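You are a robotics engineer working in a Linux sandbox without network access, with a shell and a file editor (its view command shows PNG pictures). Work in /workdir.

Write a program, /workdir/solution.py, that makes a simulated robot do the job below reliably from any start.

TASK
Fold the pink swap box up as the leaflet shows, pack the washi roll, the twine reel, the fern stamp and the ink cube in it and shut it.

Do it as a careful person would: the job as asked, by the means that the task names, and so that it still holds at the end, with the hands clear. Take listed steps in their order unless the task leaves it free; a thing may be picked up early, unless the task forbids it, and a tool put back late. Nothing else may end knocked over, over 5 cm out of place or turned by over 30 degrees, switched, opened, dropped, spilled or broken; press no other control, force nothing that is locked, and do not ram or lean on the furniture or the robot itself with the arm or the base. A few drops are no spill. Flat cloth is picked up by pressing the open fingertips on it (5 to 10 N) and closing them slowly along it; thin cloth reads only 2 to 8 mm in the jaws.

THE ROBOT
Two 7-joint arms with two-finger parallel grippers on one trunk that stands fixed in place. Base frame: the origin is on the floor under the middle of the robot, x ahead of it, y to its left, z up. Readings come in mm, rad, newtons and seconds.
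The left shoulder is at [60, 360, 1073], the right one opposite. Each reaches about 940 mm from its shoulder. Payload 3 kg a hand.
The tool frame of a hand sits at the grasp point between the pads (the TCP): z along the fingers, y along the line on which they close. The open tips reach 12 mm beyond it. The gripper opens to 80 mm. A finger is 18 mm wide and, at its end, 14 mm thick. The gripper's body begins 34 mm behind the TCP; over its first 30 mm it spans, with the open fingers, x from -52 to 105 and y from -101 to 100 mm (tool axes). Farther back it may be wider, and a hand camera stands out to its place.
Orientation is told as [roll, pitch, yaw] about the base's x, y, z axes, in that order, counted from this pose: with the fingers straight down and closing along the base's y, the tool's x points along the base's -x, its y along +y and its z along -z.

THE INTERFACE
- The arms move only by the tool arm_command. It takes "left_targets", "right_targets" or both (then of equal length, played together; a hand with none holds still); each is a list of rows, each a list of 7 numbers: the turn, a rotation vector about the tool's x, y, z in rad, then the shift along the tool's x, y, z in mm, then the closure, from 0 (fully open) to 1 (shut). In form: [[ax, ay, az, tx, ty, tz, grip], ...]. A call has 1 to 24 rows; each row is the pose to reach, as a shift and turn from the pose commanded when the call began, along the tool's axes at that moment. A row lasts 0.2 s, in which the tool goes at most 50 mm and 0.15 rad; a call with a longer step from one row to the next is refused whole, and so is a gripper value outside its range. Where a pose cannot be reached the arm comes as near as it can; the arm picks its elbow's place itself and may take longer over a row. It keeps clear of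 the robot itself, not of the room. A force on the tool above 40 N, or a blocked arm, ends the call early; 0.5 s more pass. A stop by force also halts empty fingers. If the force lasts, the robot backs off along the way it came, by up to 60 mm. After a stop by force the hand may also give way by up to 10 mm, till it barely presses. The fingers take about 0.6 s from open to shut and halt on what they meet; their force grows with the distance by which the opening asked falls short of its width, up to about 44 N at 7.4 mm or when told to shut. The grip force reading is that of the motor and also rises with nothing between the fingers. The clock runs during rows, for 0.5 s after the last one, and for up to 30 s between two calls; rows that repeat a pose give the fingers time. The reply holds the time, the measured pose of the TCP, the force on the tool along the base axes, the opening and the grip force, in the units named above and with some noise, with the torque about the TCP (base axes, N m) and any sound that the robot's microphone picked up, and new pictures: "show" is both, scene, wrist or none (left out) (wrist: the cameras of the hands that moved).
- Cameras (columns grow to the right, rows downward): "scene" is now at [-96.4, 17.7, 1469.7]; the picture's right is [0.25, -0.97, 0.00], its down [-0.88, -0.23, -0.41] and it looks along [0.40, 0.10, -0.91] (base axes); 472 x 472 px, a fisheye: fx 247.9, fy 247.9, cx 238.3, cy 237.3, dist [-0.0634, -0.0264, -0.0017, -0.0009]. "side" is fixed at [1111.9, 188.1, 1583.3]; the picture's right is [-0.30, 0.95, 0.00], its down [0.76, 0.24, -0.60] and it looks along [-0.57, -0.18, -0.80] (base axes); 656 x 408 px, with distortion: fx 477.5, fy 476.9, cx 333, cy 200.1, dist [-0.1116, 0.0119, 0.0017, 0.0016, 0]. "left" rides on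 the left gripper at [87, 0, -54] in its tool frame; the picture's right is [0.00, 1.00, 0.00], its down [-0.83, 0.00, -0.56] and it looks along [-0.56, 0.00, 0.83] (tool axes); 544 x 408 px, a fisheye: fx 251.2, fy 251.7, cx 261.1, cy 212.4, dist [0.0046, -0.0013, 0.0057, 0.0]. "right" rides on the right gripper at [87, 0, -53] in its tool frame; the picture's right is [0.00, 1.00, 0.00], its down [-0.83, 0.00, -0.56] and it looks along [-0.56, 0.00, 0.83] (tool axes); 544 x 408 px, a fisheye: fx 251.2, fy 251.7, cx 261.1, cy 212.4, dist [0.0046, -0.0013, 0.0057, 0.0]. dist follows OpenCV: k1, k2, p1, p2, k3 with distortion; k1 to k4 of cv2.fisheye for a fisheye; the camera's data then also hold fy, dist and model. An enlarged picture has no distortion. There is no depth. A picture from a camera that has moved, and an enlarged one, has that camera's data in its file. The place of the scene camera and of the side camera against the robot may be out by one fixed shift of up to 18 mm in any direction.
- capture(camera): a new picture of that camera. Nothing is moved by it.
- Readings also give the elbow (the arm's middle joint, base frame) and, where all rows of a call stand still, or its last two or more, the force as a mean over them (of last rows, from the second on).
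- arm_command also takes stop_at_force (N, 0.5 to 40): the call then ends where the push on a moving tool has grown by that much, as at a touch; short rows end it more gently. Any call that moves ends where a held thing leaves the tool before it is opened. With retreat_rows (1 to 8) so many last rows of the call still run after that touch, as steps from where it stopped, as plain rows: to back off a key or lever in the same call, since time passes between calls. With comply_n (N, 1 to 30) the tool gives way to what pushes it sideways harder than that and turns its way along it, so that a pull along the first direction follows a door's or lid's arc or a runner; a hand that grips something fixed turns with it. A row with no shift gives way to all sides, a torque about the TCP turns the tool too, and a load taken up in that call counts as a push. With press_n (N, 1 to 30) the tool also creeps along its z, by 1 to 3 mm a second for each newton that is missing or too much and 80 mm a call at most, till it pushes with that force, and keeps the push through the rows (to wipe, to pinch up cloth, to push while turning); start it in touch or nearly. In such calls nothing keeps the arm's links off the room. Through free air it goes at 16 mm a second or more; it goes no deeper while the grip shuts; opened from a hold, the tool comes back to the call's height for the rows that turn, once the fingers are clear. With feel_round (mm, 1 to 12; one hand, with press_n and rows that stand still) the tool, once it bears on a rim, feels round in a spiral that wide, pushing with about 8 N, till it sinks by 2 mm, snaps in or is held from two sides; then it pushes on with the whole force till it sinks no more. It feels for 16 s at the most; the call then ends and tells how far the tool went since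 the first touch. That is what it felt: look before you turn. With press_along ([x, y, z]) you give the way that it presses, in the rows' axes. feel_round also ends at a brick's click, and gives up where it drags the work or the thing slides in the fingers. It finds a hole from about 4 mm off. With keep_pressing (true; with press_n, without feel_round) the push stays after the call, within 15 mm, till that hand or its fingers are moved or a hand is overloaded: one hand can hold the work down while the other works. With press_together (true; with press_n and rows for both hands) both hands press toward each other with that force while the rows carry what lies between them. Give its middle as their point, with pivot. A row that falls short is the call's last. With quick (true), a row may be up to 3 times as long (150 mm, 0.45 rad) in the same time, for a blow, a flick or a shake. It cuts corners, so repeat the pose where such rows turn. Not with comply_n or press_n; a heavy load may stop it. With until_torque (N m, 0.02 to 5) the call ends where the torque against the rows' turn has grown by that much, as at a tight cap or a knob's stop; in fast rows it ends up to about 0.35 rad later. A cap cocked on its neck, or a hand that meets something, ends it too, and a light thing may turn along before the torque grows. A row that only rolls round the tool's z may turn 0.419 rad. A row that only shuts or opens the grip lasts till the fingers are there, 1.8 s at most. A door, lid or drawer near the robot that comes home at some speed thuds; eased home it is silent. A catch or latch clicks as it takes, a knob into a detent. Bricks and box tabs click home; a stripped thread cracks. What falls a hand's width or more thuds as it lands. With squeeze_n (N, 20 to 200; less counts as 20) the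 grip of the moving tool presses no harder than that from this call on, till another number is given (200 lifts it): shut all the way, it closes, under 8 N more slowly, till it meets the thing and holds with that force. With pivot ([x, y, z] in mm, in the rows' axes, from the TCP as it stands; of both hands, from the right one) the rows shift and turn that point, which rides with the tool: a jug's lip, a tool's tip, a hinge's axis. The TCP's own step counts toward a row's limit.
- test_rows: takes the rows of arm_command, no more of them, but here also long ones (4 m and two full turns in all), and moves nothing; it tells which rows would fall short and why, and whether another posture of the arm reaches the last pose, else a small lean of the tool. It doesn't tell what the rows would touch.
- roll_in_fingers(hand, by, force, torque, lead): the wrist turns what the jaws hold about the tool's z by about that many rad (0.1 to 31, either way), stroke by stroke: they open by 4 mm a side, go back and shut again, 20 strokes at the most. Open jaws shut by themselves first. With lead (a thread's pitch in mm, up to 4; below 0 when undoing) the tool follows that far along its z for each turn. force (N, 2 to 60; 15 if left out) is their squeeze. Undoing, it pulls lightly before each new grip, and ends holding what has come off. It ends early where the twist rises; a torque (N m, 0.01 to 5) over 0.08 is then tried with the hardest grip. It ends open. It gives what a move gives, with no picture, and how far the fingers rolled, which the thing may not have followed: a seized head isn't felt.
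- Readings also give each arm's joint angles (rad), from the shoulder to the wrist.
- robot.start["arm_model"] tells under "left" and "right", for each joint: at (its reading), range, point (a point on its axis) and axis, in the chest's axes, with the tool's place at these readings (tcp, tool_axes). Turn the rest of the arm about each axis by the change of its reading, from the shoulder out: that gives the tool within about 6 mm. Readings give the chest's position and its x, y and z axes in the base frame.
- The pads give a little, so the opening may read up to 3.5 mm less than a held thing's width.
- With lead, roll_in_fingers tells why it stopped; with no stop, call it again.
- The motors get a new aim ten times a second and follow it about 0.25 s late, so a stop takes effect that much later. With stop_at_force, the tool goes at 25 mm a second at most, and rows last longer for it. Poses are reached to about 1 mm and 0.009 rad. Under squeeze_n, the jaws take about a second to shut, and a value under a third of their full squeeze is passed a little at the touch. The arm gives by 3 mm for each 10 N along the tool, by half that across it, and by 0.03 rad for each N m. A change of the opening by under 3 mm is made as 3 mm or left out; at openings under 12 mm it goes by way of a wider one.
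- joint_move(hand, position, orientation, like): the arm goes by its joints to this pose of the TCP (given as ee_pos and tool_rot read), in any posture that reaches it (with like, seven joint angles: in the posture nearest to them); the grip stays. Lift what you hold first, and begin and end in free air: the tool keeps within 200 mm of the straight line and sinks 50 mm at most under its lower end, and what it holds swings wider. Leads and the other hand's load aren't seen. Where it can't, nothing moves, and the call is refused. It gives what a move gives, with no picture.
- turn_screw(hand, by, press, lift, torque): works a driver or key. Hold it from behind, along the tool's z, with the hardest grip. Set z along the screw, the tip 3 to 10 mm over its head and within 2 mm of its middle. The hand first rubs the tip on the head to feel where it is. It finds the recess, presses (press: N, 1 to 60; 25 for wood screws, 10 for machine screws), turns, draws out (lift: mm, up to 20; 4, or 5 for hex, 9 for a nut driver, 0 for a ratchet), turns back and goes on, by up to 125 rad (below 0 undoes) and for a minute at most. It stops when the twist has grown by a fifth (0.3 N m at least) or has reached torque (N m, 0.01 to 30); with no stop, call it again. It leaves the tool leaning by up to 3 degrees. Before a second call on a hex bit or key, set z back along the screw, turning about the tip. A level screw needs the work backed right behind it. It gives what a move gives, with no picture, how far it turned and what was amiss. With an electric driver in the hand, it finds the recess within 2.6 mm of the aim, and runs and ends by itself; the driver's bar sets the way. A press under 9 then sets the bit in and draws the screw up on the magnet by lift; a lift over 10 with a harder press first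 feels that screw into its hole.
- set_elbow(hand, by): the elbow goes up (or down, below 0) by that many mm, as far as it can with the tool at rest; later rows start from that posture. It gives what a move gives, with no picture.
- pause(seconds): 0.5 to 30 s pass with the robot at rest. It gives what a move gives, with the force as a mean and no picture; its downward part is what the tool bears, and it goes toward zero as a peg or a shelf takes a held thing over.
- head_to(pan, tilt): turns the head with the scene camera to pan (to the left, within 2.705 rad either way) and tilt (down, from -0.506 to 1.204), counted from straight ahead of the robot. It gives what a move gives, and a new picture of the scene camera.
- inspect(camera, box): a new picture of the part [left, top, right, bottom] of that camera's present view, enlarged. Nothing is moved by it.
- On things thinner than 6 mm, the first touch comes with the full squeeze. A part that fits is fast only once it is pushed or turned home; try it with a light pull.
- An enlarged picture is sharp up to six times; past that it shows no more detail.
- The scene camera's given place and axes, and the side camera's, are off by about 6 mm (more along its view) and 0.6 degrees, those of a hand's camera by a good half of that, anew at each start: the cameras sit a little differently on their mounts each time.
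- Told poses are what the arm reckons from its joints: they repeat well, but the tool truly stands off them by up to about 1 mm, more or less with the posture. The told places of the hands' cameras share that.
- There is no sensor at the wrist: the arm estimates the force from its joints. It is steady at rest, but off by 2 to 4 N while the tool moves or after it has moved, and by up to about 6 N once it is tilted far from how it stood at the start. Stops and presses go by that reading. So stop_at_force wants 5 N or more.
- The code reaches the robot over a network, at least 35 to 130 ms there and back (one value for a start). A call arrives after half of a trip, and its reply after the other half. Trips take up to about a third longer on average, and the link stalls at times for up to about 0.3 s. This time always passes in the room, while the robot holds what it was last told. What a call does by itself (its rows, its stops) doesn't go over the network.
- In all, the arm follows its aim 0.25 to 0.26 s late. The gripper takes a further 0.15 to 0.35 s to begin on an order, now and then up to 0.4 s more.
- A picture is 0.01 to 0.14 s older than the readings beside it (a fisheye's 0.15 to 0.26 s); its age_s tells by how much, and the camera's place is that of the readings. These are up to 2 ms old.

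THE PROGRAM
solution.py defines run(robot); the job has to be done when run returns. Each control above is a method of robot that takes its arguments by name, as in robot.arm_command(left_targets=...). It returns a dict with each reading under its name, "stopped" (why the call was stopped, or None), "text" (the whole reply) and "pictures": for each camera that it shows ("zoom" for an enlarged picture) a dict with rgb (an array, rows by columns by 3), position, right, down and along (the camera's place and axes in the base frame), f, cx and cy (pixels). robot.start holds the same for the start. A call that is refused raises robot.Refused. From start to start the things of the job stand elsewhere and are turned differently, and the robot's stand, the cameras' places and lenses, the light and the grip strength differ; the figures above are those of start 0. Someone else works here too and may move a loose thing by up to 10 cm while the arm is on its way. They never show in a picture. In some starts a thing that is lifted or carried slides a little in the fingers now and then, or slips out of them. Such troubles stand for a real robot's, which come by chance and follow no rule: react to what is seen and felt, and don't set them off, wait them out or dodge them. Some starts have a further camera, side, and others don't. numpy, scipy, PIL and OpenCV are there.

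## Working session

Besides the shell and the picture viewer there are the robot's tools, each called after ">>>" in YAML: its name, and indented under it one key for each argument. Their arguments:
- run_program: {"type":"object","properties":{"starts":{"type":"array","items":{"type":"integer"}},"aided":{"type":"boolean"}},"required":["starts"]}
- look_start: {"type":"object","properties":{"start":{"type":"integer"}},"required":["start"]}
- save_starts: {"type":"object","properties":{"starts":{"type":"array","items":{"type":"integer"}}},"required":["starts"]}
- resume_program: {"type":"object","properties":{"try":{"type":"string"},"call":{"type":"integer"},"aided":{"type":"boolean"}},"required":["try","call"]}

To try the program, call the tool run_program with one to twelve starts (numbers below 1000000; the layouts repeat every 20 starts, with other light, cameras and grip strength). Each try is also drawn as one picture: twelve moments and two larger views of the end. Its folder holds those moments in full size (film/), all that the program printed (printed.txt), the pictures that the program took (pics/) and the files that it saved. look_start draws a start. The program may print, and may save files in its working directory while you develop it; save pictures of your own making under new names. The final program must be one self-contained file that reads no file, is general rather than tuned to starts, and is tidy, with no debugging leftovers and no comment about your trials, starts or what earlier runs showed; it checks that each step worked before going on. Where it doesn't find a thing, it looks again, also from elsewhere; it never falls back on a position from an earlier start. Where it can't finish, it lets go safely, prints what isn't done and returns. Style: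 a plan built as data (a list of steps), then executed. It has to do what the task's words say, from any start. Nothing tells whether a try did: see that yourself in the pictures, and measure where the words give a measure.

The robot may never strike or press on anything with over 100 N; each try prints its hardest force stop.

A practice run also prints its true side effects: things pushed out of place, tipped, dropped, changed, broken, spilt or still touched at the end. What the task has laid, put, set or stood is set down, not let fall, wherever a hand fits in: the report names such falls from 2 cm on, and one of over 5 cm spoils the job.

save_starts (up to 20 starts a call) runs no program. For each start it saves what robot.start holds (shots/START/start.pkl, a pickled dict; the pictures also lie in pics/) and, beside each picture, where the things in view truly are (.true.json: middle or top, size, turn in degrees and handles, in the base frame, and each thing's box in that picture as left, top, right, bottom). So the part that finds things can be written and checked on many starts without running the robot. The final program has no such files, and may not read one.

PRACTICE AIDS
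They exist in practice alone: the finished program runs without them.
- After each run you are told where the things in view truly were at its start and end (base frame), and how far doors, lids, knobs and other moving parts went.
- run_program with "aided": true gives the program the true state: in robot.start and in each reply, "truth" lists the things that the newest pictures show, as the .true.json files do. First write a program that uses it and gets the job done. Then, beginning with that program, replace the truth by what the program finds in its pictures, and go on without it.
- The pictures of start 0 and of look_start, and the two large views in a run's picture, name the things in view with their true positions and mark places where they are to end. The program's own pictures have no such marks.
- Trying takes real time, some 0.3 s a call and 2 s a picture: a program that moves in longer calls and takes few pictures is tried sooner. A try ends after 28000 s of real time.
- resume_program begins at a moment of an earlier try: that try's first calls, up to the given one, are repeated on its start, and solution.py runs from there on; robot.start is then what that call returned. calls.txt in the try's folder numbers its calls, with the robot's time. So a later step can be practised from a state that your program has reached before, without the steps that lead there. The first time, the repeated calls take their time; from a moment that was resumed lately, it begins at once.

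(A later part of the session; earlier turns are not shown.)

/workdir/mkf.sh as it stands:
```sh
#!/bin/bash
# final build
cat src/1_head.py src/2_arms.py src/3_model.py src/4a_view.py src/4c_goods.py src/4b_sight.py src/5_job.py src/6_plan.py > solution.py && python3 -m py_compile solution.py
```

```bash
cd /workdir && cp solution.py /tmp/solution_new.py && cp -r src /tmp/src_new && cat src/dev_quiet.py src/dev_log.py && ./mkd.sh && ls runs | tail -3
```

```text
import builtins as _b
def print(*a,**k):
    with open('log.txt','a') as f: _b.print(*a,file=f)
    if str(a[0]).startswith(('Trouble','Not done','The box','Cannot')): _b.print(*a)

# ---- development: compare sight with the truth
import pickle,time as _time
TN={'pink swap box '+k:v for k,v in {'right side':'far side','left side':'near side','right back ear':'far back ear','left back ear':'near back ear','right front ear':'far front ear','left front ear':'near front ear','front wall':'front wall','wall top':'wall top','inner wall':'inner wall','back wall':'back wall','lid':'lid','lid flap':'tuck','right lid wing':'far wing','left lid wing':'near wing'}.items()}
def things(r):
    t=r.get('truth') or []
    return {x['name']:x for x in (t['things'] if isinstance(t,dict) else t)}
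def true_place(F):
    M={'back wall':(0,79),'front wall':(0,-79),'left side':(-74,0.5),'right side':(74,0.5)}
    b=F['pink swap box']; A=[(0,0)];B=[b['centre'][:2]]
    for k,v in M.items():
        if 'pink swap box '+k in F: A.append(v);B.append(F['pink swap box '+k]['pivot'][:2])
    A=np.array(A,float);B=np.array(B,float); a=A-A.mean(0); c=B-B.mean(0)
    yaw=np.degrees(np.arctan2((a[:,0]*c[:,1]-a[:,1]*c[:,0]).sum(),(a*c).sum())) if len(A)>1 else b['yaw']
    yaw=np.clip(yaw,b['yaw']-.5,b['yaw']+.5)
    return vec(*(B.mean(0)-turn(z=yaw)[:2,:2]@A.mean(0)),yaw)
class Spy:
    def __init__(s,r): s.r=r; s.F={}
    def __getattr__(s,k):
        f=getattr(s.r,k)
        if k not in('capture','inspect'): return f
        def g(**a):
            x=f(**a); s.F.update(things(x)); return x
        return g
OVERRIDE=False; LOG=dict(n=0,views=[])
_vinit=View.__init__
def vinit(self,picture,camera,mount,blinds=()):
    _vinit(self,picture,camera,mount,blinds); self.args=(dict(picture),camera,np.array(mount),[np.array(b) for b in blinds]); LOG['views'].append(self.args)
View.__init__=vinit
def dump(s,tag,**k):
    LOG['n']+=1; pickle.dump(dict(views=LOG['views'],truth=s.robot.F,table=s.table,place=s.place,angles=s.angles,mounts=s.mounts,**k),open(f"v{LOG['n']:02d}_{tag}.pkl",'wb')); LOG['views']=[]; s.robot.F={}
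_sinit=Sight.__init__
def sinit(self,robot,arms): _sinit(self,Spy(robot),arms)
Sight.__init__=sinit
_cal=Sight.calibrate
def cal(s,views,table_is_felt=False):
    F=s.robot.F; p0=s.place.copy()
    try: _cal(s,views,table_is_felt)
    finally:
        if 'pink swap box' in F: print('   calib from',p0-true_place(F),'err',s.place-true_place(F),'z %.1f'%s.table,*s.mounts.values())
        if not table_is_felt: dump(s,'calib',p0=p0); s.robot.F=F
Sight.calibrate=cal
_fb=Sight.find_box; FIT=[0]; _tb=track_box
def track_box(*a):
    r=_tb(*a); FIT[0]=r[1]; return r
def fb(s,loose,expected):
    s.robot.F={}; LOG['views']=[]; before=np.r_[s.place,list(s.angles.values())]; t=_time.process_time(); ok=_fb(s,loose,expected); s.fit=FIT[0]; F=s.robot.F; LASTF.clear(); LASTF.update(F); t=_time.process_time()-t
    T={TN[k]:v['now'] for k,v in F.items() if k in TN}; tp=true_place(F) if 'pink swap box' in F else None
    print(f'   v{LOG["n"]+1}',s.place,'' if tp is None else s.place-tp,f'fit {s.fit:.2f} {t:.0f}s',' '.join(f'{k.replace(" ","_")}={v:.0f}'+(f'({T[k]:.0f})' if k in T else '') for k,v in s.angles.items() if k in loose or abs(v-T.get(k,v))>8))
    dump(s,'box',before=before,loose=loose,expected=expected,tp=tp,T=T)
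    if OVERRIDE:
        bad=[k for k in T if abs(T[k]-s.angles[k])>9 and k not in('wall top','inner wall')]
        if tp is not None and np.any(abs(tp-s.place)>(5,5,2.5)): bad.append('place')
        if bad:
            print('   OVERRIDE',bad); s.angles.update(T)
            if tp is not None: s.shift_box(tp)
    return ok
Sight.find_box=fb
_fits=Sight.fits
def fits(s,view,item,middle,half):
    r=_fits(s,view,item,middle,half); t=s.robot.F.get(item.name); F=s.robot.F
    print(f'   v{LOG["n"]+1} goods {item.name[:5]}',half,*[f'{sc:.2f}'+(f' {sp.middle-t["centre"]}' if t else '') for sc,sp in r],f'tilt {t.get("tilt")}' if t else 'unseen')
    V=LOG['views'][-1:]; dump(s,'goods',middle=middle,half=half,item=item.name); s.robot.F=F; return r
Sight.fits=fits
_fc=find_change; LASTF={}
def find_change(*a):
    r=_fc(*a); LOG['change']=r; return r
_tr=Sight.trace
def tr(s,item):
    m=s.spots[item.name].middle; t0=_time.process_time(); ok=_tr(s,item); sc,mid=LOG['change']; t=LASTF.get(item.name)
    print(f'   v{LOG["n"]+1} trace {item.name[:5]} {sc:.2f}',t and (mid-t['centre'],'at',s.in_box_frame(vec(*t['centre'])),round(t['centre'][2]-s.table),'tilt',t.get('tilt')),f'{_time.process_time()-t0:.1f}s')
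    dump(s,'trace',before=[v.args for v in s.background],after=[v.args for v in s.views],erased=[(x.middle,x.axes) for x in LOG['erased']],middle=m,item=item.name,t=t)
    return ok
Sight.trace=tr
_w=Sight.watch
def w(s,item):
    if s.background is not s.views: LOG['erased']=[]
    LOG['erased'].append(s.spots[item.name]); _w(s,item)
Sight.watch=w
_ft=PLAN[1].act
def ft(job):
    s=job.sight; print('   edge',s.edge_at(150).round(1),s.edge_yaw); _ft(job); print('   tray_end %.0f'%s.tray_end)
object.__setattr__(PLAN[1],'act',ft)
124_start707847
125_start707847
126_start707847
```

>>> run_program:
  starts: [718968,707847,696726,630000]
  aided: true

```text
start 718968: the program ran to its end; ended at 1120 s after 649 calls; force stops 0; side effects: none; picture: runs/127_start718968/film.png
truly, at the start (base frame, mm): pink swap box middle [650.0, 86.0, 761.0], turned -2.0 degrees; washi roll middle [677.0, -186.0, 774.0], turned -105.0 degrees; pink swap box inside top [650.0, 88.0, 763.0], turned -2.0 degrees; twine reel middle [657.0, -263.0, 779.0], turned -105.0 degrees; fern stamp middle [600.0, -166.0, 775.0], turned -101.0 degrees; ink cube middle [580.0, -243.0, 774.0], turned -110.0 degrees; pink swap box back wall middle [654.0, 187.0, 761.0], turned to -0.0 degrees (shut 90.0, open 0.0); pink swap box left back ear middle [559.0, 190.0, 761.0], turned to 0.0 degrees (shut 90.0, open 0.0); pink swap box right back ear middle [749.0, 183.0, 761.0], turned to 0.0 degrees (shut 90.0, open 0.0); pink swap box left side middle [555.0, 90.0, 761.0], turned to 0.0 degrees (shut 90.0, open 0.0); box leaflet middle [865.0, 250.0, 883.0], turned -90.0 degrees; pink swap box right side middle [746.0, 83.0, 761.0], turned to 0.0 degrees (shut 90.0,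 open 0.0); pink swap box lid middle [658.0, 283.0, 761.0], turned to 0.0 degrees (shut 90.0, open 0.0); pink swap box left lid wing middle [572.0, 289.0, 761.0], turned to 0.0 degrees (shut 90.0, open 0.0); pink swap box right lid wing middle [744.0, 282.0, 761.0], turned to 0.0 degrees (shut 90.0, open 0.0); pink swap box front wall middle [646.0, -14.0, 761.0], turned to -0.0 degrees (shut 90.0, open 0.0)
truly, at the end (base frame, mm): pink swap box middle [585.0, 143.0, 761.0], turned -3.0 degrees; washi roll middle [559.0, 180.0, 773.0], turned -43.0 degrees; pink swap box inside top [585.0, 144.0, 763.0], turned -3.0 degrees; twine reel middle [615.0, 178.0, 778.0], turned -173.0 degrees; fern stamp middle [611.0, 117.0, 774.0], turned 176.0 degrees; ink cube middle [551.0, 122.0, 773.0], turned 177.0 degrees; pink swap box wall top middle [581.0, 67.0, 804.0], turned to 91.4 degrees (shut 90.0, open 0.0); pink swap box front wall middle [581.0, 64.0, 783.0], turned to 89.3 degrees (shut 90.0, open 0.0); pink swap box inner wall middle [581.0, 71.0, 783.0], turned to 87.7 degrees (shut 90.0, open 0.0); pink swap box right front ear middle [628.0, 64.0, 783.0], turned to 89.5 degrees (shut 90.0, open 0.0); pink swap box left front ear middle [534.0, 70.0, 783.0], turned to 89.5 degrees (shut 90.0, open 0.0); pink swap box lid flap middle [581.0, 76.0, 782.0], turned to 96.4 degrees (shut 90.0, open 0.0); pink swap box lid middle [585.0, 147.0, 802.0], turned to 91.7 degrees (shut 90.0, open 0.0); pink swap box back wall middle [589.0, 222.0, 783.0], turned to 90.6 degrees (shut 90.0, open 0.0); pink swap box right back ear middle [639.0, 216.0, 783.0], turned to 90.0 degrees (shut 90.0, open 0.0); pink swap box left back ear middle [539.0, 221.0, 783.0], turned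 to 90.0 degrees (shut 90.0, open 0.0)
truly, parts that move: pink swap box back wall turns from 90 (shut) to 0 (open) degrees: -0 at the start, -1 to 90.6 on the way, 90.6 at the end; pink swap box left back ear turns from 90 (shut) to 0 (open) degrees: 0 at the start, -10.1 to 149.4 on the way, 90 at the end; pink swap box right back ear turns from 90 (shut) to 0 (open) degrees: 0 at the start, -12.1 to 152.9 on the way, 90 at the end; pink swap box left side turns from 90 (shut) to 0 (open) degrees: 0 at the start, 0 to 139.2 on the way, 89.3 at the end; pink swap box right side turns from 90 (shut) to 0 (open) degrees: 0 at the start, 0 to 140.2 on the way, 89.3 at the end; pink swap box lid turns from 90 (shut) to 0 (open) degrees: 0 at the start, -0.6 to 91.7 on the way, 91.7 at the end; pink swap box left lid wing turns from 90 (shut) to 0 (open) degrees: 0 at the start, 0 to 106.5 on the way, 87.4 at the end; pink swap box right lid wing turns from 90 (shut) to 0 (open) degrees: 0 at the start, 0 to 103.4 on the way, 87.4 at the end
The box is folded, packed and shut.

start 707847: the program ran to its end; ended at 1200 s after 672 calls; force stops 0; side effects: none; picture: runs/127_start707847/film.png
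truly, at the start (base frame, mm): pink swap box middle [541.0, 128.0, 761.0], turned 6.0 degrees; washi roll middle [585.0, -123.0, 774.0], turned -105.0 degrees; pink swap box inside top [541.0, 130.0, 763.0], turned 6.0 degrees; twine reel middle [564.0, -200.0, 779.0], turned -105.0 degrees; fern stamp middle [508.0, -102.0, 775.0], turned -101.0 degrees; ink cube middle [487.0, -179.0, 774.0], turned -110.0 degrees; box leaflet middle [757.0, 256.0, 883.0], turned -91.0 degrees; pink swap box right back ear middle [625.0, 238.0, 761.0], turned to 0.0 degrees (shut 90.0, open 0.0); pink swap box right lid wing middle [606.0, 335.0, 761.0], turned to 0.0 degrees (shut 90.0, open 0.0); pink swap box back wall middle [531.0, 228.0, 761.0], turned to -0.0 degrees (shut 90.0, open 0.0); pink swap box lid middle [521.0, 323.0, 761.0], turned to 0.0 degrees (shut 90.0, open 0.0); cream goods tray middle [536.0, -151.0, 766.0], turned -105.0 degrees; pink swap box right side middle [636.0, 138.0, 761.0], turned to 0.0 degrees (shut 90.0, open 0.0); pink swap box lid flap middle [511.0, 414.0, 761.0], turned to 0.0 degrees (shut 90.0, open 0.0); pink swap box left back ear middle [436.0, 218.0, 761.0], turned to 0.0 degrees (shut 90.0, open 0.0); pink swap box left lid wing middle [435.0, 317.0, 761.0], turned to 0.0 degrees (shut 90.0, open 0.0)
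truly, at the end (base frame, mm): pink swap box middle [523.0, 140.0, 761.0], turned -5.0 degrees; washi roll middle [497.0, 178.0, 773.0], turned -45.0 degrees; pink swap box inside top [524.0, 141.0, 763.0], turned -5.0 degrees; twine reel middle [560.0, 174.0, 778.0], turned -174.0 degrees; fern stamp middle [553.0, 109.0, 774.0], turned 176.0 degrees; ink cube middle [493.0, 116.0, 773.0], turned 176.0 degrees; pink swap box wall top middle [517.0, 64.0, 804.0], turned to 93.3 degrees (shut 90.0, open 0.0); pink swap box front wall middle [517.0, 60.0, 783.0], turned to 89.3 degrees (shut 90.0, open 0.0); pink swap box inner wall middle [518.0, 68.0, 783.0], turned to 85.7 degrees (shut 90.0, open 0.0); pink swap box right front ear middle [564.0, 60.0, 783.0], turned to 89.5 degrees (shut 90.0, open 0.0); pink swap box left front ear middle [471.0, 68.0, 783.0], turned to 89.5 degrees (shut 90.0, open 0.0); pink swap box lid flap middle [518.0, 76.0, 780.0], turned to 103.6 degrees (shut 90.0, open 0.0); cream goods tray middle [536.0, -151.0, 766.0], turned -105.0 degrees; pink swap box back wall middle [530.0, 218.0, 783.0], turned to 90.6 degrees (shut 90.0, open 0.0); pink swap box lid middle [524.0, 144.0, 801.0], turned to 92.4 degrees (shut 90.0, open 0.0); pink swap box left back ear middle [480.0, 219.0, 783.0], turned to 90.1 degrees (shut 90.0, open 0.0)
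truly, parts that move: pink swap box right back ear turns from 90 (shut) to 0 (open) degrees: 0 at the start, -12.6 to 153.4 on the way, 90.1 at the end; pink swap box right lid wing turns from 90 (shut) to 0 (open) degrees: 0 at the start, 0 to 99.3 on the way, 87.4 at the end; pink swap box back wall turns from 90 (shut) to 0 (open) degrees: -0 at the start, -1.1 to 90.6 on the way, 90.6 at the end; pink swap box lid turns from 90 (shut) to 0 (open) degrees: 0 at the start, -0.5 to 92.4 on the way, 92.4 at the end; pink swap box right side turns from 90 (shut) to 0 (open) degrees: 0 at the start, 0 to 140.4 on the way, 89.5 at the end; pink swap box lid flap turns from 90 (shut) to 0 (open) degrees: 0 at the start, -0.2 to 172 on the way, 103.6 at the end; pink swap box left back ear turns from 90 (shut) to 0 (open) degrees: 0 at the start, -12.2 to 152.4 on the way, 90.1 at the end; pink swap box left lid wing turns from 90 (shut) to 0 (open) degrees: 0 at the start, 0 to 108.3 on the way, 87.5 at the end
The box is folded, packed and shut.

start 696726: the program ran to its end; ended at 1305 s after 730 calls; force stops 0; side effects: none; picture: runs/127_start696726/film.png
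truly, at the start (base frame, mm): pink swap box middle [524.0, 225.0, 761.0], turned -1.0 degrees; washi roll middle [458.0, -81.0, 774.0], turned -20.0 degrees; pink swap box inside top [524.0, 227.0, 763.0], turned -1.0 degrees; twine reel middle [533.0, -108.0, 779.0], turned -20.0 degrees; fern stamp middle [431.0, -156.0, 775.0], turned -16.0 degrees; ink cube middle [506.0, -183.0, 774.0], turned -25.0 degrees; box leaflet middle [715.0, 350.0, 883.0], turned -90.0 degrees; pink swap box right side middle [620.0, 224.0, 761.0], turned to 0.0 degrees (shut 90.0, open 0.0); pink swap box right back ear middle [621.0, 324.0, 761.0], turned to 0.0 degrees (shut 90.0, open 0.0); cream goods tray middle [482.0, -132.0, 766.0], turned -20.0 degrees; pink swap box right front ear middle [618.0, 121.0, 761.0], turned to -0.0 degrees (shut 90.0, open 0.0); pink swap box back wall middle [526.0, 326.0, 761.0], turned to -0.0 degrees (shut 90.0, open 0.0); pink swap box front wall middle [523.0, 125.0, 761.0], turned to -0.0 degrees (shut 90.0, open 0.0); pink swap box wall top middle [522.0, 100.0, 761.0], turned to 0.0 degrees (shut 90.0, open 0.0); pink swap box right lid wing middle [613.0, 423.0, 761.0], turned to 0.0 degrees (shut 90.0, open 0.0); pink swap box inner wall middle [522.0, 75.0, 761.0], turned to 0.0 degrees (shut 90.0, open 0.0)
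truly, at the end (base frame, mm): pink swap box middle [484.0, 139.0, 761.0], turned -4.0 degrees; washi roll middle [459.0, 178.0, 773.0], turned 41.0 degrees; pink swap box inside top [484.0, 141.0, 763.0], turned -4.0 degrees; twine reel middle [517.0, 175.0, 778.0], turned -90.0 degrees; fern stamp middle [513.0, 113.0, 774.0], turned -4.0 degrees; ink cube middle [452.0, 119.0, 773.0], turned -94.0 degrees; pink swap box wall top middle [479.0, 64.0, 804.0], turned to 92.3 degrees (shut 90.0, open 0.0); pink swap box front wall middle [479.0, 60.0, 783.0], turned to 89.3 degrees (shut 90.0, open 0.0); pink swap box inner wall middle [479.0, 67.0, 783.0], turned to 86.7 degrees (shut 90.0, open 0.0); pink swap box left front ear middle [432.0, 67.0, 783.0], turned to 89.5 degrees (shut 90.0, open 0.0); pink swap box right front ear middle [526.0, 60.0, 783.0], turned to 89.5 degrees (shut 90.0, open 0.0); pink swap box lid flap middle [480.0, 75.0, 780.0], turned to 103.1 degrees (shut 90.0, open 0.0); cream goods tray middle [482.0, -132.0, 766.0], turned -20.0 degrees; pink swap box lid middle [485.0, 144.0, 801.0], turned to 92.4 degrees (shut 90.0, open 0.0); pink swap box back wall middle [490.0, 218.0, 783.0], turned to 90.6 degrees (shut 90.0, open 0.0); box leaflet middle [715.0, 350.0, 883.0], turned -90.0 degrees
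truly, parts that move: pink swap box right side turns from 90 (shut) to 0 (open) degrees: 0 at the start, 0 to 141.1 on the way, 89.4 at the end; pink swap box right back ear turns from 90 (shut) to 0 (open) degrees: 0 at the start, -14 to 151.9 on the way, 90 at the end; pink swap box right front ear turns from 90 (shut) to 0 (open) degrees: -0 at the start, -14.1 to 149.5 on the way, 89.5 at the end; pink swap box back wall turns from 90 (shut) to 0 (open) degrees: -0 at the start, -1 to 90.6 on the way, 90.6 at the end; pink swap box front wall turns from 90 (shut) to 0 (open) degrees: -0 at the start, -0 to 90.7 on the way, 89.3 at the end; pink swap box wall top turns from 90 (shut) to 0 (open) degrees: 0 at the start, 0 to 97.7 on the way, 92.3 at the end; pink swap box right lid wing turns from 90 (shut) to 0 (open) degrees: 0 at the start, 0 to 100.6 on the way, 87.4 at the end; pink swap box inner wall turns from 90 (shut) to 0 (open) degrees: 0 at the start, 0 to 108.7 on the way, 86.7 at the end
The box is folded, packed and shut.

start 630000: the program ran to its end; ended at 1172 s after 690 calls; force stops 0; side effects: none; picture: runs/127_start630000/film.png
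truly, at the start (base frame, mm): pink swap box middle [646.0, 144.0, 761.0], turned -1.0 degrees; washi roll middle [679.0, -223.0, 774.0], turned -100.0 degrees; pink swap box inside top [646.0, 146.0, 763.0], turned -1.0 degrees; twine reel middle [665.0, -301.0, 779.0], turned -100.0 degrees; fern stamp middle [601.0, -209.0, 775.0], turned -96.0 degrees; ink cube middle [587.0, -287.0, 774.0], turned -105.0 degrees; pink swap box left front ear middle [550.0, 42.0, 761.0], turned to -0.0 degrees (shut 90.0, open 0.0); pink swap box left side middle [551.0, 145.0, 761.0], turned to 0.0 degrees (shut 90.0, open 0.0); pink swap box front wall middle [645.0, 43.0, 761.0], turned to -0.0 degrees (shut 90.0, open 0.0); pink swap box wall top middle [645.0, 19.0, 761.0], turned to 0.0 degrees (shut 90.0, open 0.0); pink swap box inner wall middle [645.0, -6.0, 761.0], turned to 0.0 degrees (shut 90.0, open 0.0); pink swap box left back ear middle [552.0, 245.0, 761.0], turned to 0.0 degrees (shut 90.0, open 0.0); cream goods tray middle [633.0, -255.0, 766.0], turned -100.0 degrees; pink swap box back wall middle [647.0, 245.0, 761.0], turned to -0.0 degrees (shut 90.0, open 0.0); pink swap box right front ear middle [741.0, 40.0, 761.0], turned to -0.0 degrees (shut 90.0, open 0.0); pink swap box right side middle [742.0, 143.0, 761.0], turned to 0.0 degrees (shut 90.0, open 0.0)
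truly, at the end (base frame, mm): pink swap box middle [586.0, 137.0, 761.0], turned -5.0 degrees; washi roll middle [562.0, 176.0, 773.0], turned -44.0 degrees; pink swap box inside top [586.0, 139.0, 763.0], turned -5.0 degrees; twine reel middle [621.0, 173.0, 778.0], turned -170.0 degrees; fern stamp middle [613.0, 110.0, 774.0], turned 176.0 degrees; ink cube middle [556.0, 116.0, 773.0], turned 175.0 degrees; pink swap box wall top middle [580.0, 61.0, 804.0], turned to 91.1 degrees (shut 90.0, open 0.0); pink swap box front wall middle [580.0, 58.0, 783.0], turned to 89.3 degrees (shut 90.0, open 0.0); pink swap box inner wall middle [581.0, 65.0, 783.0], turned to 87.9 degrees (shut 90.0, open 0.0); pink swap box right front ear middle [627.0, 58.0, 783.0], turned to 89.5 degrees (shut 90.0, open 0.0); pink swap box left front ear middle [534.0, 65.0, 783.0], turned to 89.5 degrees (shut 90.0, open 0.0); pink swap box lid flap middle [581.0, 70.0, 781.0], turned to 95.2 degrees (shut 90.0, open 0.0); pink swap box lid middle [587.0, 142.0, 801.0], turned to 92.0 degrees (shut 90.0, open 0.0); pink swap box back wall middle [593.0, 216.0, 783.0], turned to 90.6 degrees (shut 90.0, open 0.0); pink swap box right back ear middle [642.0, 209.0, 783.0], turned to 90.0 degrees (shut 90.0, open 0.0); pink swap box left back ear middle [543.0, 216.0, 783.0], turned to 90.1 degrees (shut 90.0, open 0.0)
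truly, parts that move: pink swap box left front ear turns from 90 (shut) to 0 (open) degrees: -0 at the start, -12.1 to 151.5 on the way, 89.5 at the end; pink swap box left side turns from 90 (shut) to 0 (open) degrees: 0 at the start, 0 to 140.1 on the way, 89.9 at the end; pink swap box front wall turns from 90 (shut) to 0 (open) degrees: -0 at the start, -0 to 90.8 on the way, 89.3 at the end; pink swap box wall top turns from 90 (shut) to 0 (open) degrees: 0 at the start, 0 to 98 on the way, 91.1 at the end; pink swap box inner wall turns from 90 (shut) to 0 (open) degrees: 0 at the start, 0 to 108 on the way, 87.9 at the end; pink swap box left back ear turns from 90 (shut) to 0 (open) degrees: 0 at the start, -12.1 to 151.4 on the way, 90.1 at the end; pink swap box back wall turns from 90 (shut) to 0 (open) degrees: -0 at the start, -1 to 90.6 on the way, 90.6 at the end; pink swap box right front ear turns from 90 (shut) to 0 (open) degrees: -0 at the start, -9.7 to 150.9 on the way, 89.5 at the end
Trouble in "pack the fern stamp": stopped in row 5 (right hand): the held thing left the tool; the commanded pose is now the measured one
The box is folded, packed and shut.
```

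```bash
cd /workdir && for d in runs/127_*; do echo == $d; grep -n -E "back_wall|!!|Trouble" $d/log.txt | cut -c1-220; done
```

```text
== runs/127_start630000
37:   v20 [545.1  61.5  -0.1] [ 1.1  2.1 -0.1] fit 0.96 2s back_wall=0(-0) lid=-1(0) far_front_ear=79(90)
38:   v21 [547.1  62.   -0.3] [1.4 1.  0.1] fit 0.96 3s back_wall=7(6) lid=4(6) far_front_ear=79(90)
40:   v22 [548.   62.5   0.1] [ 1.7  0.5 -0.2] fit 0.97 3s back_wall=8(7) lid=5(6) far_front_ear=79(90) far_wing=53(52)
42:   v23 [543.8  61.   -1. ] [1.5 0.  0.1] fit 0.89 3s back_wall=10(8) lid=4(6) tuck=90(95) far_front_ear=79(90)
44:   v24 [547.9  67.4  -0.3] [1.5 0.4 0.1] fit 0.92 4s back_wall=10(8) lid=3(6) tuck=86(91) far_front_ear=79(90) near_wing=59(59)
47:   v25 [584.7  60.7   0. ] [ 1.4  0.7 -0.3] fit 0.84 2s back_wall=9(8) lid=4(6) far_front_ear=79(90)
57:Trouble in "pack the fern stamp": stopped in row 5 (right hand): the held thing left the tool; the commanded pose is now the measured one
68:   v41 [584.  147.8  -0. ] [ 1.3  0.8 -0.4] fit 0.82 3s back_wall=10(9) lid=5(7) far_front_ear=79(90)
72:   v43 [588.8 144.3  -4.4] [0.8 0.6 0. ] fit 0.76 5s back_wall=87(91) lid=65(61) tuck=87(95) far_front_ear=79(90) far_wing=94(87) near_wing=95(87)
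74:   v44 [587.2 137.9  -4.8] [ 0.9  0.9 -0.1] fit 0.93 2s back_wall=88(91) lid=93(92) tuck=87(95) far_front_ear=79(90)
== runs/127_start696726
40:   v22 [393.5  84.5   0. ] [0.5 0.5 0. ] fit 0.87 2s back_wall=1 lid=-1(0)
41:   v23 [393.8  85.4  -0.1] [-0.2  0.4 -0.1] fit 0.90 2s back_wall=7 lid=5(6)
43:   v24 [393.3  85.8  -0.2] [ 0.3 -0.2 -0.2] fit 0.93 3s back_wall=7 lid=6(6) far_wing=55(54)
45:   v25 [389.5  85.2  -0.9] [ 0.5  0.2 -0.1] fit 0.90 4s back_wall=9 lid=4(6) tuck=99(104)
48:   v26 [432.9  76.8   0.2] [-0.1 -0.2  0.2] fit 0.91 3s back_wall=9 lid=5(7)
49:   v27 [436.1  87.4   1. ] [0.1 0.4 0.2] fit 0.88 5s back_wall=10 lid=4(6) tuck=92(97) near_wing=58(57)
52:   v28 [480.6  76.9   0.4] [-0.4  0.4  0.4] fit 0.89 3s back_wall=10 lid=4(6)
69:   v41 [480.9 149.3   0.3] [-0.1  0.3  0.3] fit 0.85 3s back_wall=11 lid=4(7)
73:   v43 [484.6 146.2  -4. ] [-0.4  0.3  0.4] fit 0.80 5s back_wall=87 lid=65(62) tuck=92(101) far_wing=88(87) near_wing=87(87)
75:   v44 [484.2 139.8  -4.3] [-0.1  0.5 -0.3] fit 0.83 3s back_wall=89(91) lid=94(92) tuck=92(103)
== runs/127_start707847
38:   v20 [444.1  59.2  -0.1] [ 1.1 -0.8 -0.1] fit 0.92 2s back_wall=1 lid=-1(0)
39:   v21 [445.5  57.7  -0.3] [ 1.5 -1.3 -0.3] fit 0.96 3s back_wall=6 lid=4(6)
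41:   v22 [446.1  57.7   0.2] [ 1.1 -1.3  0.2] fit 0.97 4s back_wall=7 lid=6(6) far_wing=54(53)
43:   v23 [439.6  56.6  -1.4] [ 0.6 -1.4  0. ] fit 0.96 4s back_wall=8 lid=5(6) tuck=99(103)
46:   v24 [485.   58.9   0.1] [ 1.  -1.1  0.1] fit 0.97 2s back_wall=8 lid=5(6)
47:   v25 [488.8  66.7   1. ] [ 0.8 -1.3  0.2] fit 0.92 5s back_wall=9 lid=3(6) tuck=96(97) near_wing=59(58)
50:   v26 [520.2  58.6   0.3] [ 1.  -1.4 -0.2] fit 0.96 3s back_wall=11 lid=3(7)
67:   v39 [520.1 147.1  -0.1] [ 1.1 -1.4 -0.1] fit 0.87 3s back_wall=11 lid=4(7)
71:   v41 [523.7 144.5  -4.5] [ 0.7 -1.5  0. ] fit 0.82 5s back_wall=89(91) lid=64(62) tuck=93(102) far_wing=95(87) near_wing=89
73:   v42 [523.7 138.1  -5. ] [ 0.3 -1.6 -0.3] fit 0.88 3s back_wall=88(91) lid=93(92) tuck=93(104)
== runs/127_start718968
36:   v19 [543.4  63.3   0.9] [1.4 1.3 0.2] fit 0.93 3s back_wall=0 lid=-0(0)
37:   v20 [543.2  64.9   1.1] [ 1.2  1.  -0.3] fit 0.94 3s back_wall=6 lid=7(6)
39:   v21 [543.9  64.9   1.4] [0.9 0.4 0. ] fit 0.97 3s back_wall=7 lid=7(6) far_wing=55(55)
41:   v22 [541.1  64.2   0.9] [1.1 0.2 0.1] fit 0.96 3s back_wall=8 lid=6(7) tuck=100(96)
43:   v23 [543.8  71.1   1.4] [1.2 0.1 0.3] fit 0.92 4s back_wall=8(8) lid=5(6) tuck=86(91) near_wing=57(56)
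46:   v24 [583.   61.4   0.7] [ 1.   0.4 -0. ] fit 0.91 2s back_wall=9 lid=6(7)
63:   v37 [583.6 149.8   0.6] [0.9 0.8 0.1] fit 0.87 3s back_wall=9(9) lid=6(7)
67:   v39 [586.5 147.5  -3.2] [0.9 0.5 0. ] fit 0.80 6s back_wall=88(91) lid=64(62) tuck=86(97) far_wing=96(87) near_wing=90(87)
69:   v40 [585.6 143.8  -3.3] [ 0.6  0.8 -0.4] fit 0.94 3s back_wall=88(91) lid=94(92) tuck=86(96)
```

```bash
cd /workdir && ./mkf.sh && cmp solution.py /tmp/solution_new.py && echo same
```

```text
same
```

>>> run_program:
  starts: [740000,751121,762242,773363,784484,795605,806726,817847,828968,840089]
  aided: false

```text
start 740000: the program ran to its end; ended at 1120 s after 648 calls; force stops 0; side effects: none; picture: runs/128_start740000/film.png
truly, at the start (base frame, mm): pink swap box middle [646.0, 144.0, 761.0], turned -1.0 degrees; washi roll middle [679.0, -223.0, 774.0], turned -100.0 degrees; pink swap box inside top [646.0, 146.0, 763.0], turned -1.0 degrees; twine reel middle [665.0, -301.0, 779.0], turned -100.0 degrees; fern stamp middle [601.0, -208.0, 775.0], turned -96.0 degrees; ink cube middle [587.0, -287.0, 774.0], turned -105.0 degrees; pink swap box left front ear middle [550.0, 42.0, 761.0], turned to -0.0 degrees (shut 90.0, open 0.0); pink swap box left side middle [551.0, 145.0, 761.0], turned to 0.0 degrees (shut 90.0, open 0.0); pink swap box left back ear middle [552.0, 245.0, 761.0], turned to 0.0 degrees (shut 90.0, open 0.0); pink swap box front wall middle [645.0, 44.0, 761.0], turned to -0.0 degrees (shut 90.0, open 0.0); pink swap box wall top middle [645.0, 19.0, 761.0], turned to 0.0 degrees (shut 90.0, open 0.0); cream goods tray middle [633.0, -255.0, 766.0], turned -100.0 degrees; pink swap box inner wall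 middle [645.0, -6.0, 761.0], turned to 0.0 degrees (shut 90.0, open 0.0); pink swap box back wall middle [647.0, 245.0, 761.0], turned to -0.0 degrees (shut 90.0, open 0.0); pink swap box left lid wing middle [562.0, 344.0, 761.0], turned to 0.0 degrees (shut 90.0, open 0.0); pink swap box right front ear middle [741.0, 41.0, 761.0], turned to -0.0 degrees (shut 90.0, open 0.0)
truly, at the end (base frame, mm): pink swap box middle [586.0, 137.0, 761.0], turned -4.0 degrees; washi roll middle [558.0, 175.0, 773.0], turned -40.0 degrees; pink swap box inside top [586.0, 138.0, 763.0], turned -4.0 degrees; twine reel middle [618.0, 173.0, 778.0], turned -169.0 degrees; fern stamp middle [612.0, 109.0, 774.0], turned 176.0 degrees; ink cube middle [553.0, 115.0, 773.0], turned 176.0 degrees; pink swap box wall top middle [581.0, 61.0, 804.0], turned to 92.8 degrees (shut 90.0, open 0.0); pink swap box front wall middle [581.0, 58.0, 783.0], turned to 89.3 degrees (shut 90.0, open 0.0); pink swap box inner wall middle [581.0, 65.0, 783.0], turned to 86.3 degrees (shut 90.0, open 0.0); pink swap box right front ear middle [628.0, 58.0, 783.0], turned to 89.5 degrees (shut 90.0, open 0.0); pink swap box left front ear middle [534.0, 64.0, 783.0], turned to 89.5 degrees (shut 90.0, open 0.0); pink swap box lid flap middle [582.0, 72.0, 781.0], turned to 102.9 degrees (shut 90.0, open 0.0); pink swap box lid middle [586.0, 141.0, 801.0], turned to 92.1 degrees (shut 90.0, open 0.0); pink swap box back wall middle [591.0, 215.0, 783.0], turned to 90.6 degrees (shut 90.0, open 0.0); pink swap box left back ear middle [541.0, 215.0, 783.0], turned to 90.1 degrees (shut 90.0, open 0.0); pink swap box right back ear middle [640.0, 209.0, 783.0], turned to 90.0 degrees (shut 90.0,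 open 0.0)
truly, parts that move: pink swap box left front ear turns from 90 (shut) to 0 (open) degrees: -0 at the start, -11.4 to 151.9 on the way, 89.5 at the end; pink swap box left side turns from 90 (shut) to 0 (open) degrees: 0 at the start, 0 to 139.8 on the way, 89.7 at the end; pink swap box left back ear turns from 90 (shut) to 0 (open) degrees: 0 at the start, -11.4 to 152.6 on the way, 90.1 at the end; pink swap box front wall turns from 90 (shut) to 0 (open) degrees: -0 at the start, -0 to 90.8 on the way, 89.3 at the end; pink swap box wall top turns from 90 (shut) to 0 (open) degrees: 0 at the start, 0 to 98.2 on the way, 92.8 at the end; pink swap box inner wall turns from 90 (shut) to 0 (open) degrees: 0 at the start, 0 to 105.9 on the way, 86.3 at the end; pink swap box back wall turns from 90 (shut) to 0 (open) degrees: -0 at the start, -1.1 to 90.6 on the way, 90.6 at the end; pink swap box left lid wing turns from 90 (shut) to 0 (open) degrees: 0 at the start, 0 to 107 on the way, 87.5 at the end
The box is folded, packed and shut.

start 751121: the program ran to its end; ended at 1129 s after 654 calls; force stops 0; side effects: none; picture: runs/128_start751121/film.png
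truly, at the start (base frame, mm): pink swap box middle [557.0, 241.0, 761.0], turned 14.0 degrees; washi roll middle [585.0, -164.0, 774.0], turned -177.0 degrees; pink swap box inside top [557.0, 243.0, 763.0], turned 14.0 degrees; twine reel middle [505.0, -168.0, 779.0], turned -177.0 degrees; fern stamp middle [581.0, -84.0, 775.0], turned -173.0 degrees; ink cube middle [501.0, -88.0, 774.0], turned 178.0 degrees; box leaflet middle [765.0, 300.0, 883.0], turned -90.0 degrees; pink swap box right side middle [650.0, 264.0, 761.0], turned to 0.0 degrees (shut 90.0, open 0.0); pink swap box front wall middle [581.0, 143.0, 761.0], turned to -0.0 degrees (shut 90.0, open 0.0); pink swap box right front ear middle [675.0, 165.0, 761.0], turned to -0.0 degrees (shut 90.0, open 0.0); pink swap box wall top middle [588.0, 119.0, 761.0], turned to 0.0 degrees (shut 90.0, open 0.0); pink swap box right back ear middle [625.0, 361.0, 761.0], turned to 0.0 degrees (shut 90.0, open 0.0); pink swap box back wall middle [533.0, 339.0, 761.0], turned to -0.0 degrees (shut 90.0, open 0.0); pink swap box inner wall middle [593.0, 95.0, 761.0], turned to 0.0 degrees (shut 90.0, open 0.0); pink swap box left side middle [464.0, 218.0, 761.0], turned to 0.0 degrees (shut 90.0, open 0.0); pink swap box left front ear middle [489.0, 118.0, 761.0], turned to -0.0 degrees (shut 90.0, open 0.0)
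truly, at the end (base frame, mm): pink swap box middle [523.0, 140.0, 761.0], turned -5.0 degrees; washi roll middle [497.0, 179.0, 773.0], turned -117.0 degrees; pink swap box inside top [523.0, 141.0, 763.0], turned -5.0 degrees; twine reel middle [557.0, 175.0, 778.0], turned 112.0 degrees; fern stamp middle [551.0, 111.0, 774.0], turned 175.0 degrees; ink cube middle [491.0, 119.0, 773.0], turned 84.0 degrees; pink swap box wall top middle [517.0, 64.0, 804.0], turned to 92.3 degrees (shut 90.0, open 0.0); pink swap box front wall middle [516.0, 61.0, 783.0], turned to 89.3 degrees (shut 90.0, open 0.0); pink swap box inner wall middle [517.0, 68.0, 783.0], turned to 86.8 degrees (shut 90.0, open 0.0); pink swap box left front ear middle [470.0, 68.0, 783.0], turned to 89.5 degrees (shut 90.0, open 0.0); pink swap box right front ear middle [563.0, 60.0, 783.0], turned to 89.5 degrees (shut 90.0, open 0.0); pink swap box lid flap middle [517.0, 73.0, 781.0], turned to 96.5 degrees (shut 90.0, open 0.0); cream goods tray middle [543.0, -126.0, 766.0], turned -177.0 degrees; pink swap box lid middle [524.0, 144.0, 801.0], turned to 92.1 degrees (shut 90.0, open 0.0); pink swap box back wall middle [530.0, 218.0, 783.0], turned to 90.6 degrees (shut 90.0, open 0.0); pink swap box left back ear middle [480.0, 219.0, 783.0], turned to 90.0 degrees (shut 90.0, open 0.0)
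truly, parts that move: pink swap box right side turns from 90 (shut) to 0 (open) degrees: 0 at the start, 0 to 141.5 on the way, 89.4 at the end; pink swap box front wall turns from 90 (shut) to 0 (open) degrees: -0 at the start, -0 to 90.7 on the way, 89.3 at the end; pink swap box right front ear turns from 90 (shut) to 0 (open) degrees: -0 at the start, -14.9 to 153.1 on the way, 89.5 at the end; pink swap box wall top turns from 90 (shut) to 0 (open) degrees: 0 at the start, 0 to 97.8 on the way, 92.3 at the end; pink swap box right back ear turns from 90 (shut) to 0 (open) degrees: 0 at the start, -14.9 to 152.7 on the way, 90 at the end; pink swap box back wall turns from 90 (shut) to 0 (open) degrees: -0 at the start, -1 to 90.6 on the way, 90.6 at the end; pink swap box inner wall turns from 90 (shut) to 0 (open) degrees: 0 at the start, 0 to 108.5 on the way, 86.8 at the end; pink swap box left side turns from 90 (shut) to 0 (open) degrees: 0 at the start, 0 to 140.5 on the way, 89.8 at the end
The box is folded, packed and shut.

start 762242: the program ran to its end; ended at 1105 s after 649 calls; force stops 0; side effects: none; picture: runs/128_start762242/film.png
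truly, at the start (base frame, mm): pink swap box middle [637.0, 154.0, 761.0], turned -6.0 degrees; washi roll middle [589.0, -65.0, 774.0], turned -3.0 degrees; pink swap box inside top [637.0, 155.0, 763.0], turned -6.0 degrees; twine reel middle [669.0, -69.0, 779.0], turned -3.0 degrees; fern stamp middle [585.0, -145.0, 775.0], turned 1.0 degrees; ink cube middle [665.0, -149.0, 774.0], turned -8.0 degrees; pink swap box left side middle [542.0, 164.0, 761.0], turned to 0.0 degrees (shut 90.0, open 0.0); pink swap box left back ear middle [553.0, 263.0, 761.0], turned to 0.0 degrees (shut 90.0, open 0.0); pink swap box back wall middle [648.0, 254.0, 761.0], turned to -0.0 degrees (shut 90.0, open 0.0); pink swap box left front ear middle [531.0, 61.0, 761.0], turned to -0.0 degrees (shut 90.0, open 0.0); pink swap box front wall middle [627.0, 53.0, 761.0], turned to -0.0 degrees (shut 90.0, open 0.0); pink swap box wall top middle [624.0, 29.0, 761.0], turned to 0.0 degrees (shut 90.0, open 0.0); pink swap box right side middle [732.0, 143.0, 761.0], turned to 0.0 degrees (shut 90.0, open 0.0); pink swap box inner wall middle [621.0, 4.0, 761.0], turned to 0.0 degrees (shut 90.0, open 0.0); pink swap box right back ear middle [743.0, 243.0, 761.0], turned to 0.0 degrees (shut 90.0, open 0.0); pink swap box left lid wing middle [573.0, 361.0, 761.0], turned to 0.0 degrees (shut 90.0, open 0.0)
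truly, at the end (base frame, mm): pink swap box middle [585.0, 142.0, 761.0], turned -4.0 degrees; washi roll middle [555.0, 181.0, 773.0], turned 58.0 degrees; pink swap box inside top [585.0, 144.0, 763.0], turned -4.0 degrees; twine reel middle [618.0, 178.0, 778.0], turned -73.0 degrees; fern stamp middle [612.0, 114.0, 774.0], turned -4.0 degrees; ink cube middle [554.0, 119.0, 773.0], turned -94.0 degrees; pink swap box wall top middle [580.0, 66.0, 804.0], turned to 92.8 degrees (shut 90.0, open 0.0); pink swap box front wall middle [580.0, 63.0, 783.0], turned to 89.3 degrees (shut 90.0, open 0.0); pink swap box inner wall middle [580.0, 70.0, 783.0], turned to 86.3 degrees (shut 90.0, open 0.0); pink swap box left front ear middle [533.0, 70.0, 783.0], turned to 89.5 degrees (shut 90.0, open 0.0); pink swap box right front ear middle [627.0, 64.0, 783.0], turned to 89.5 degrees (shut 90.0, open 0.0); pink swap box lid flap middle [581.0, 78.0, 781.0], turned to 102.6 degrees (shut 90.0, open 0.0); cream goods tray middle [627.0, -107.0, 766.0], turned -3.0 degrees; pink swap box lid middle [585.0, 147.0, 801.0], turned to 92.1 degrees (shut 90.0, open 0.0); pink swap box back wall middle [590.0, 221.0, 783.0], turned to 90.6 degrees (shut 90.0, open 0.0); pink swap box left back ear middle [540.0, 220.0, 783.0], turned to 91.4 degrees (shut 90.0, open 0.0)
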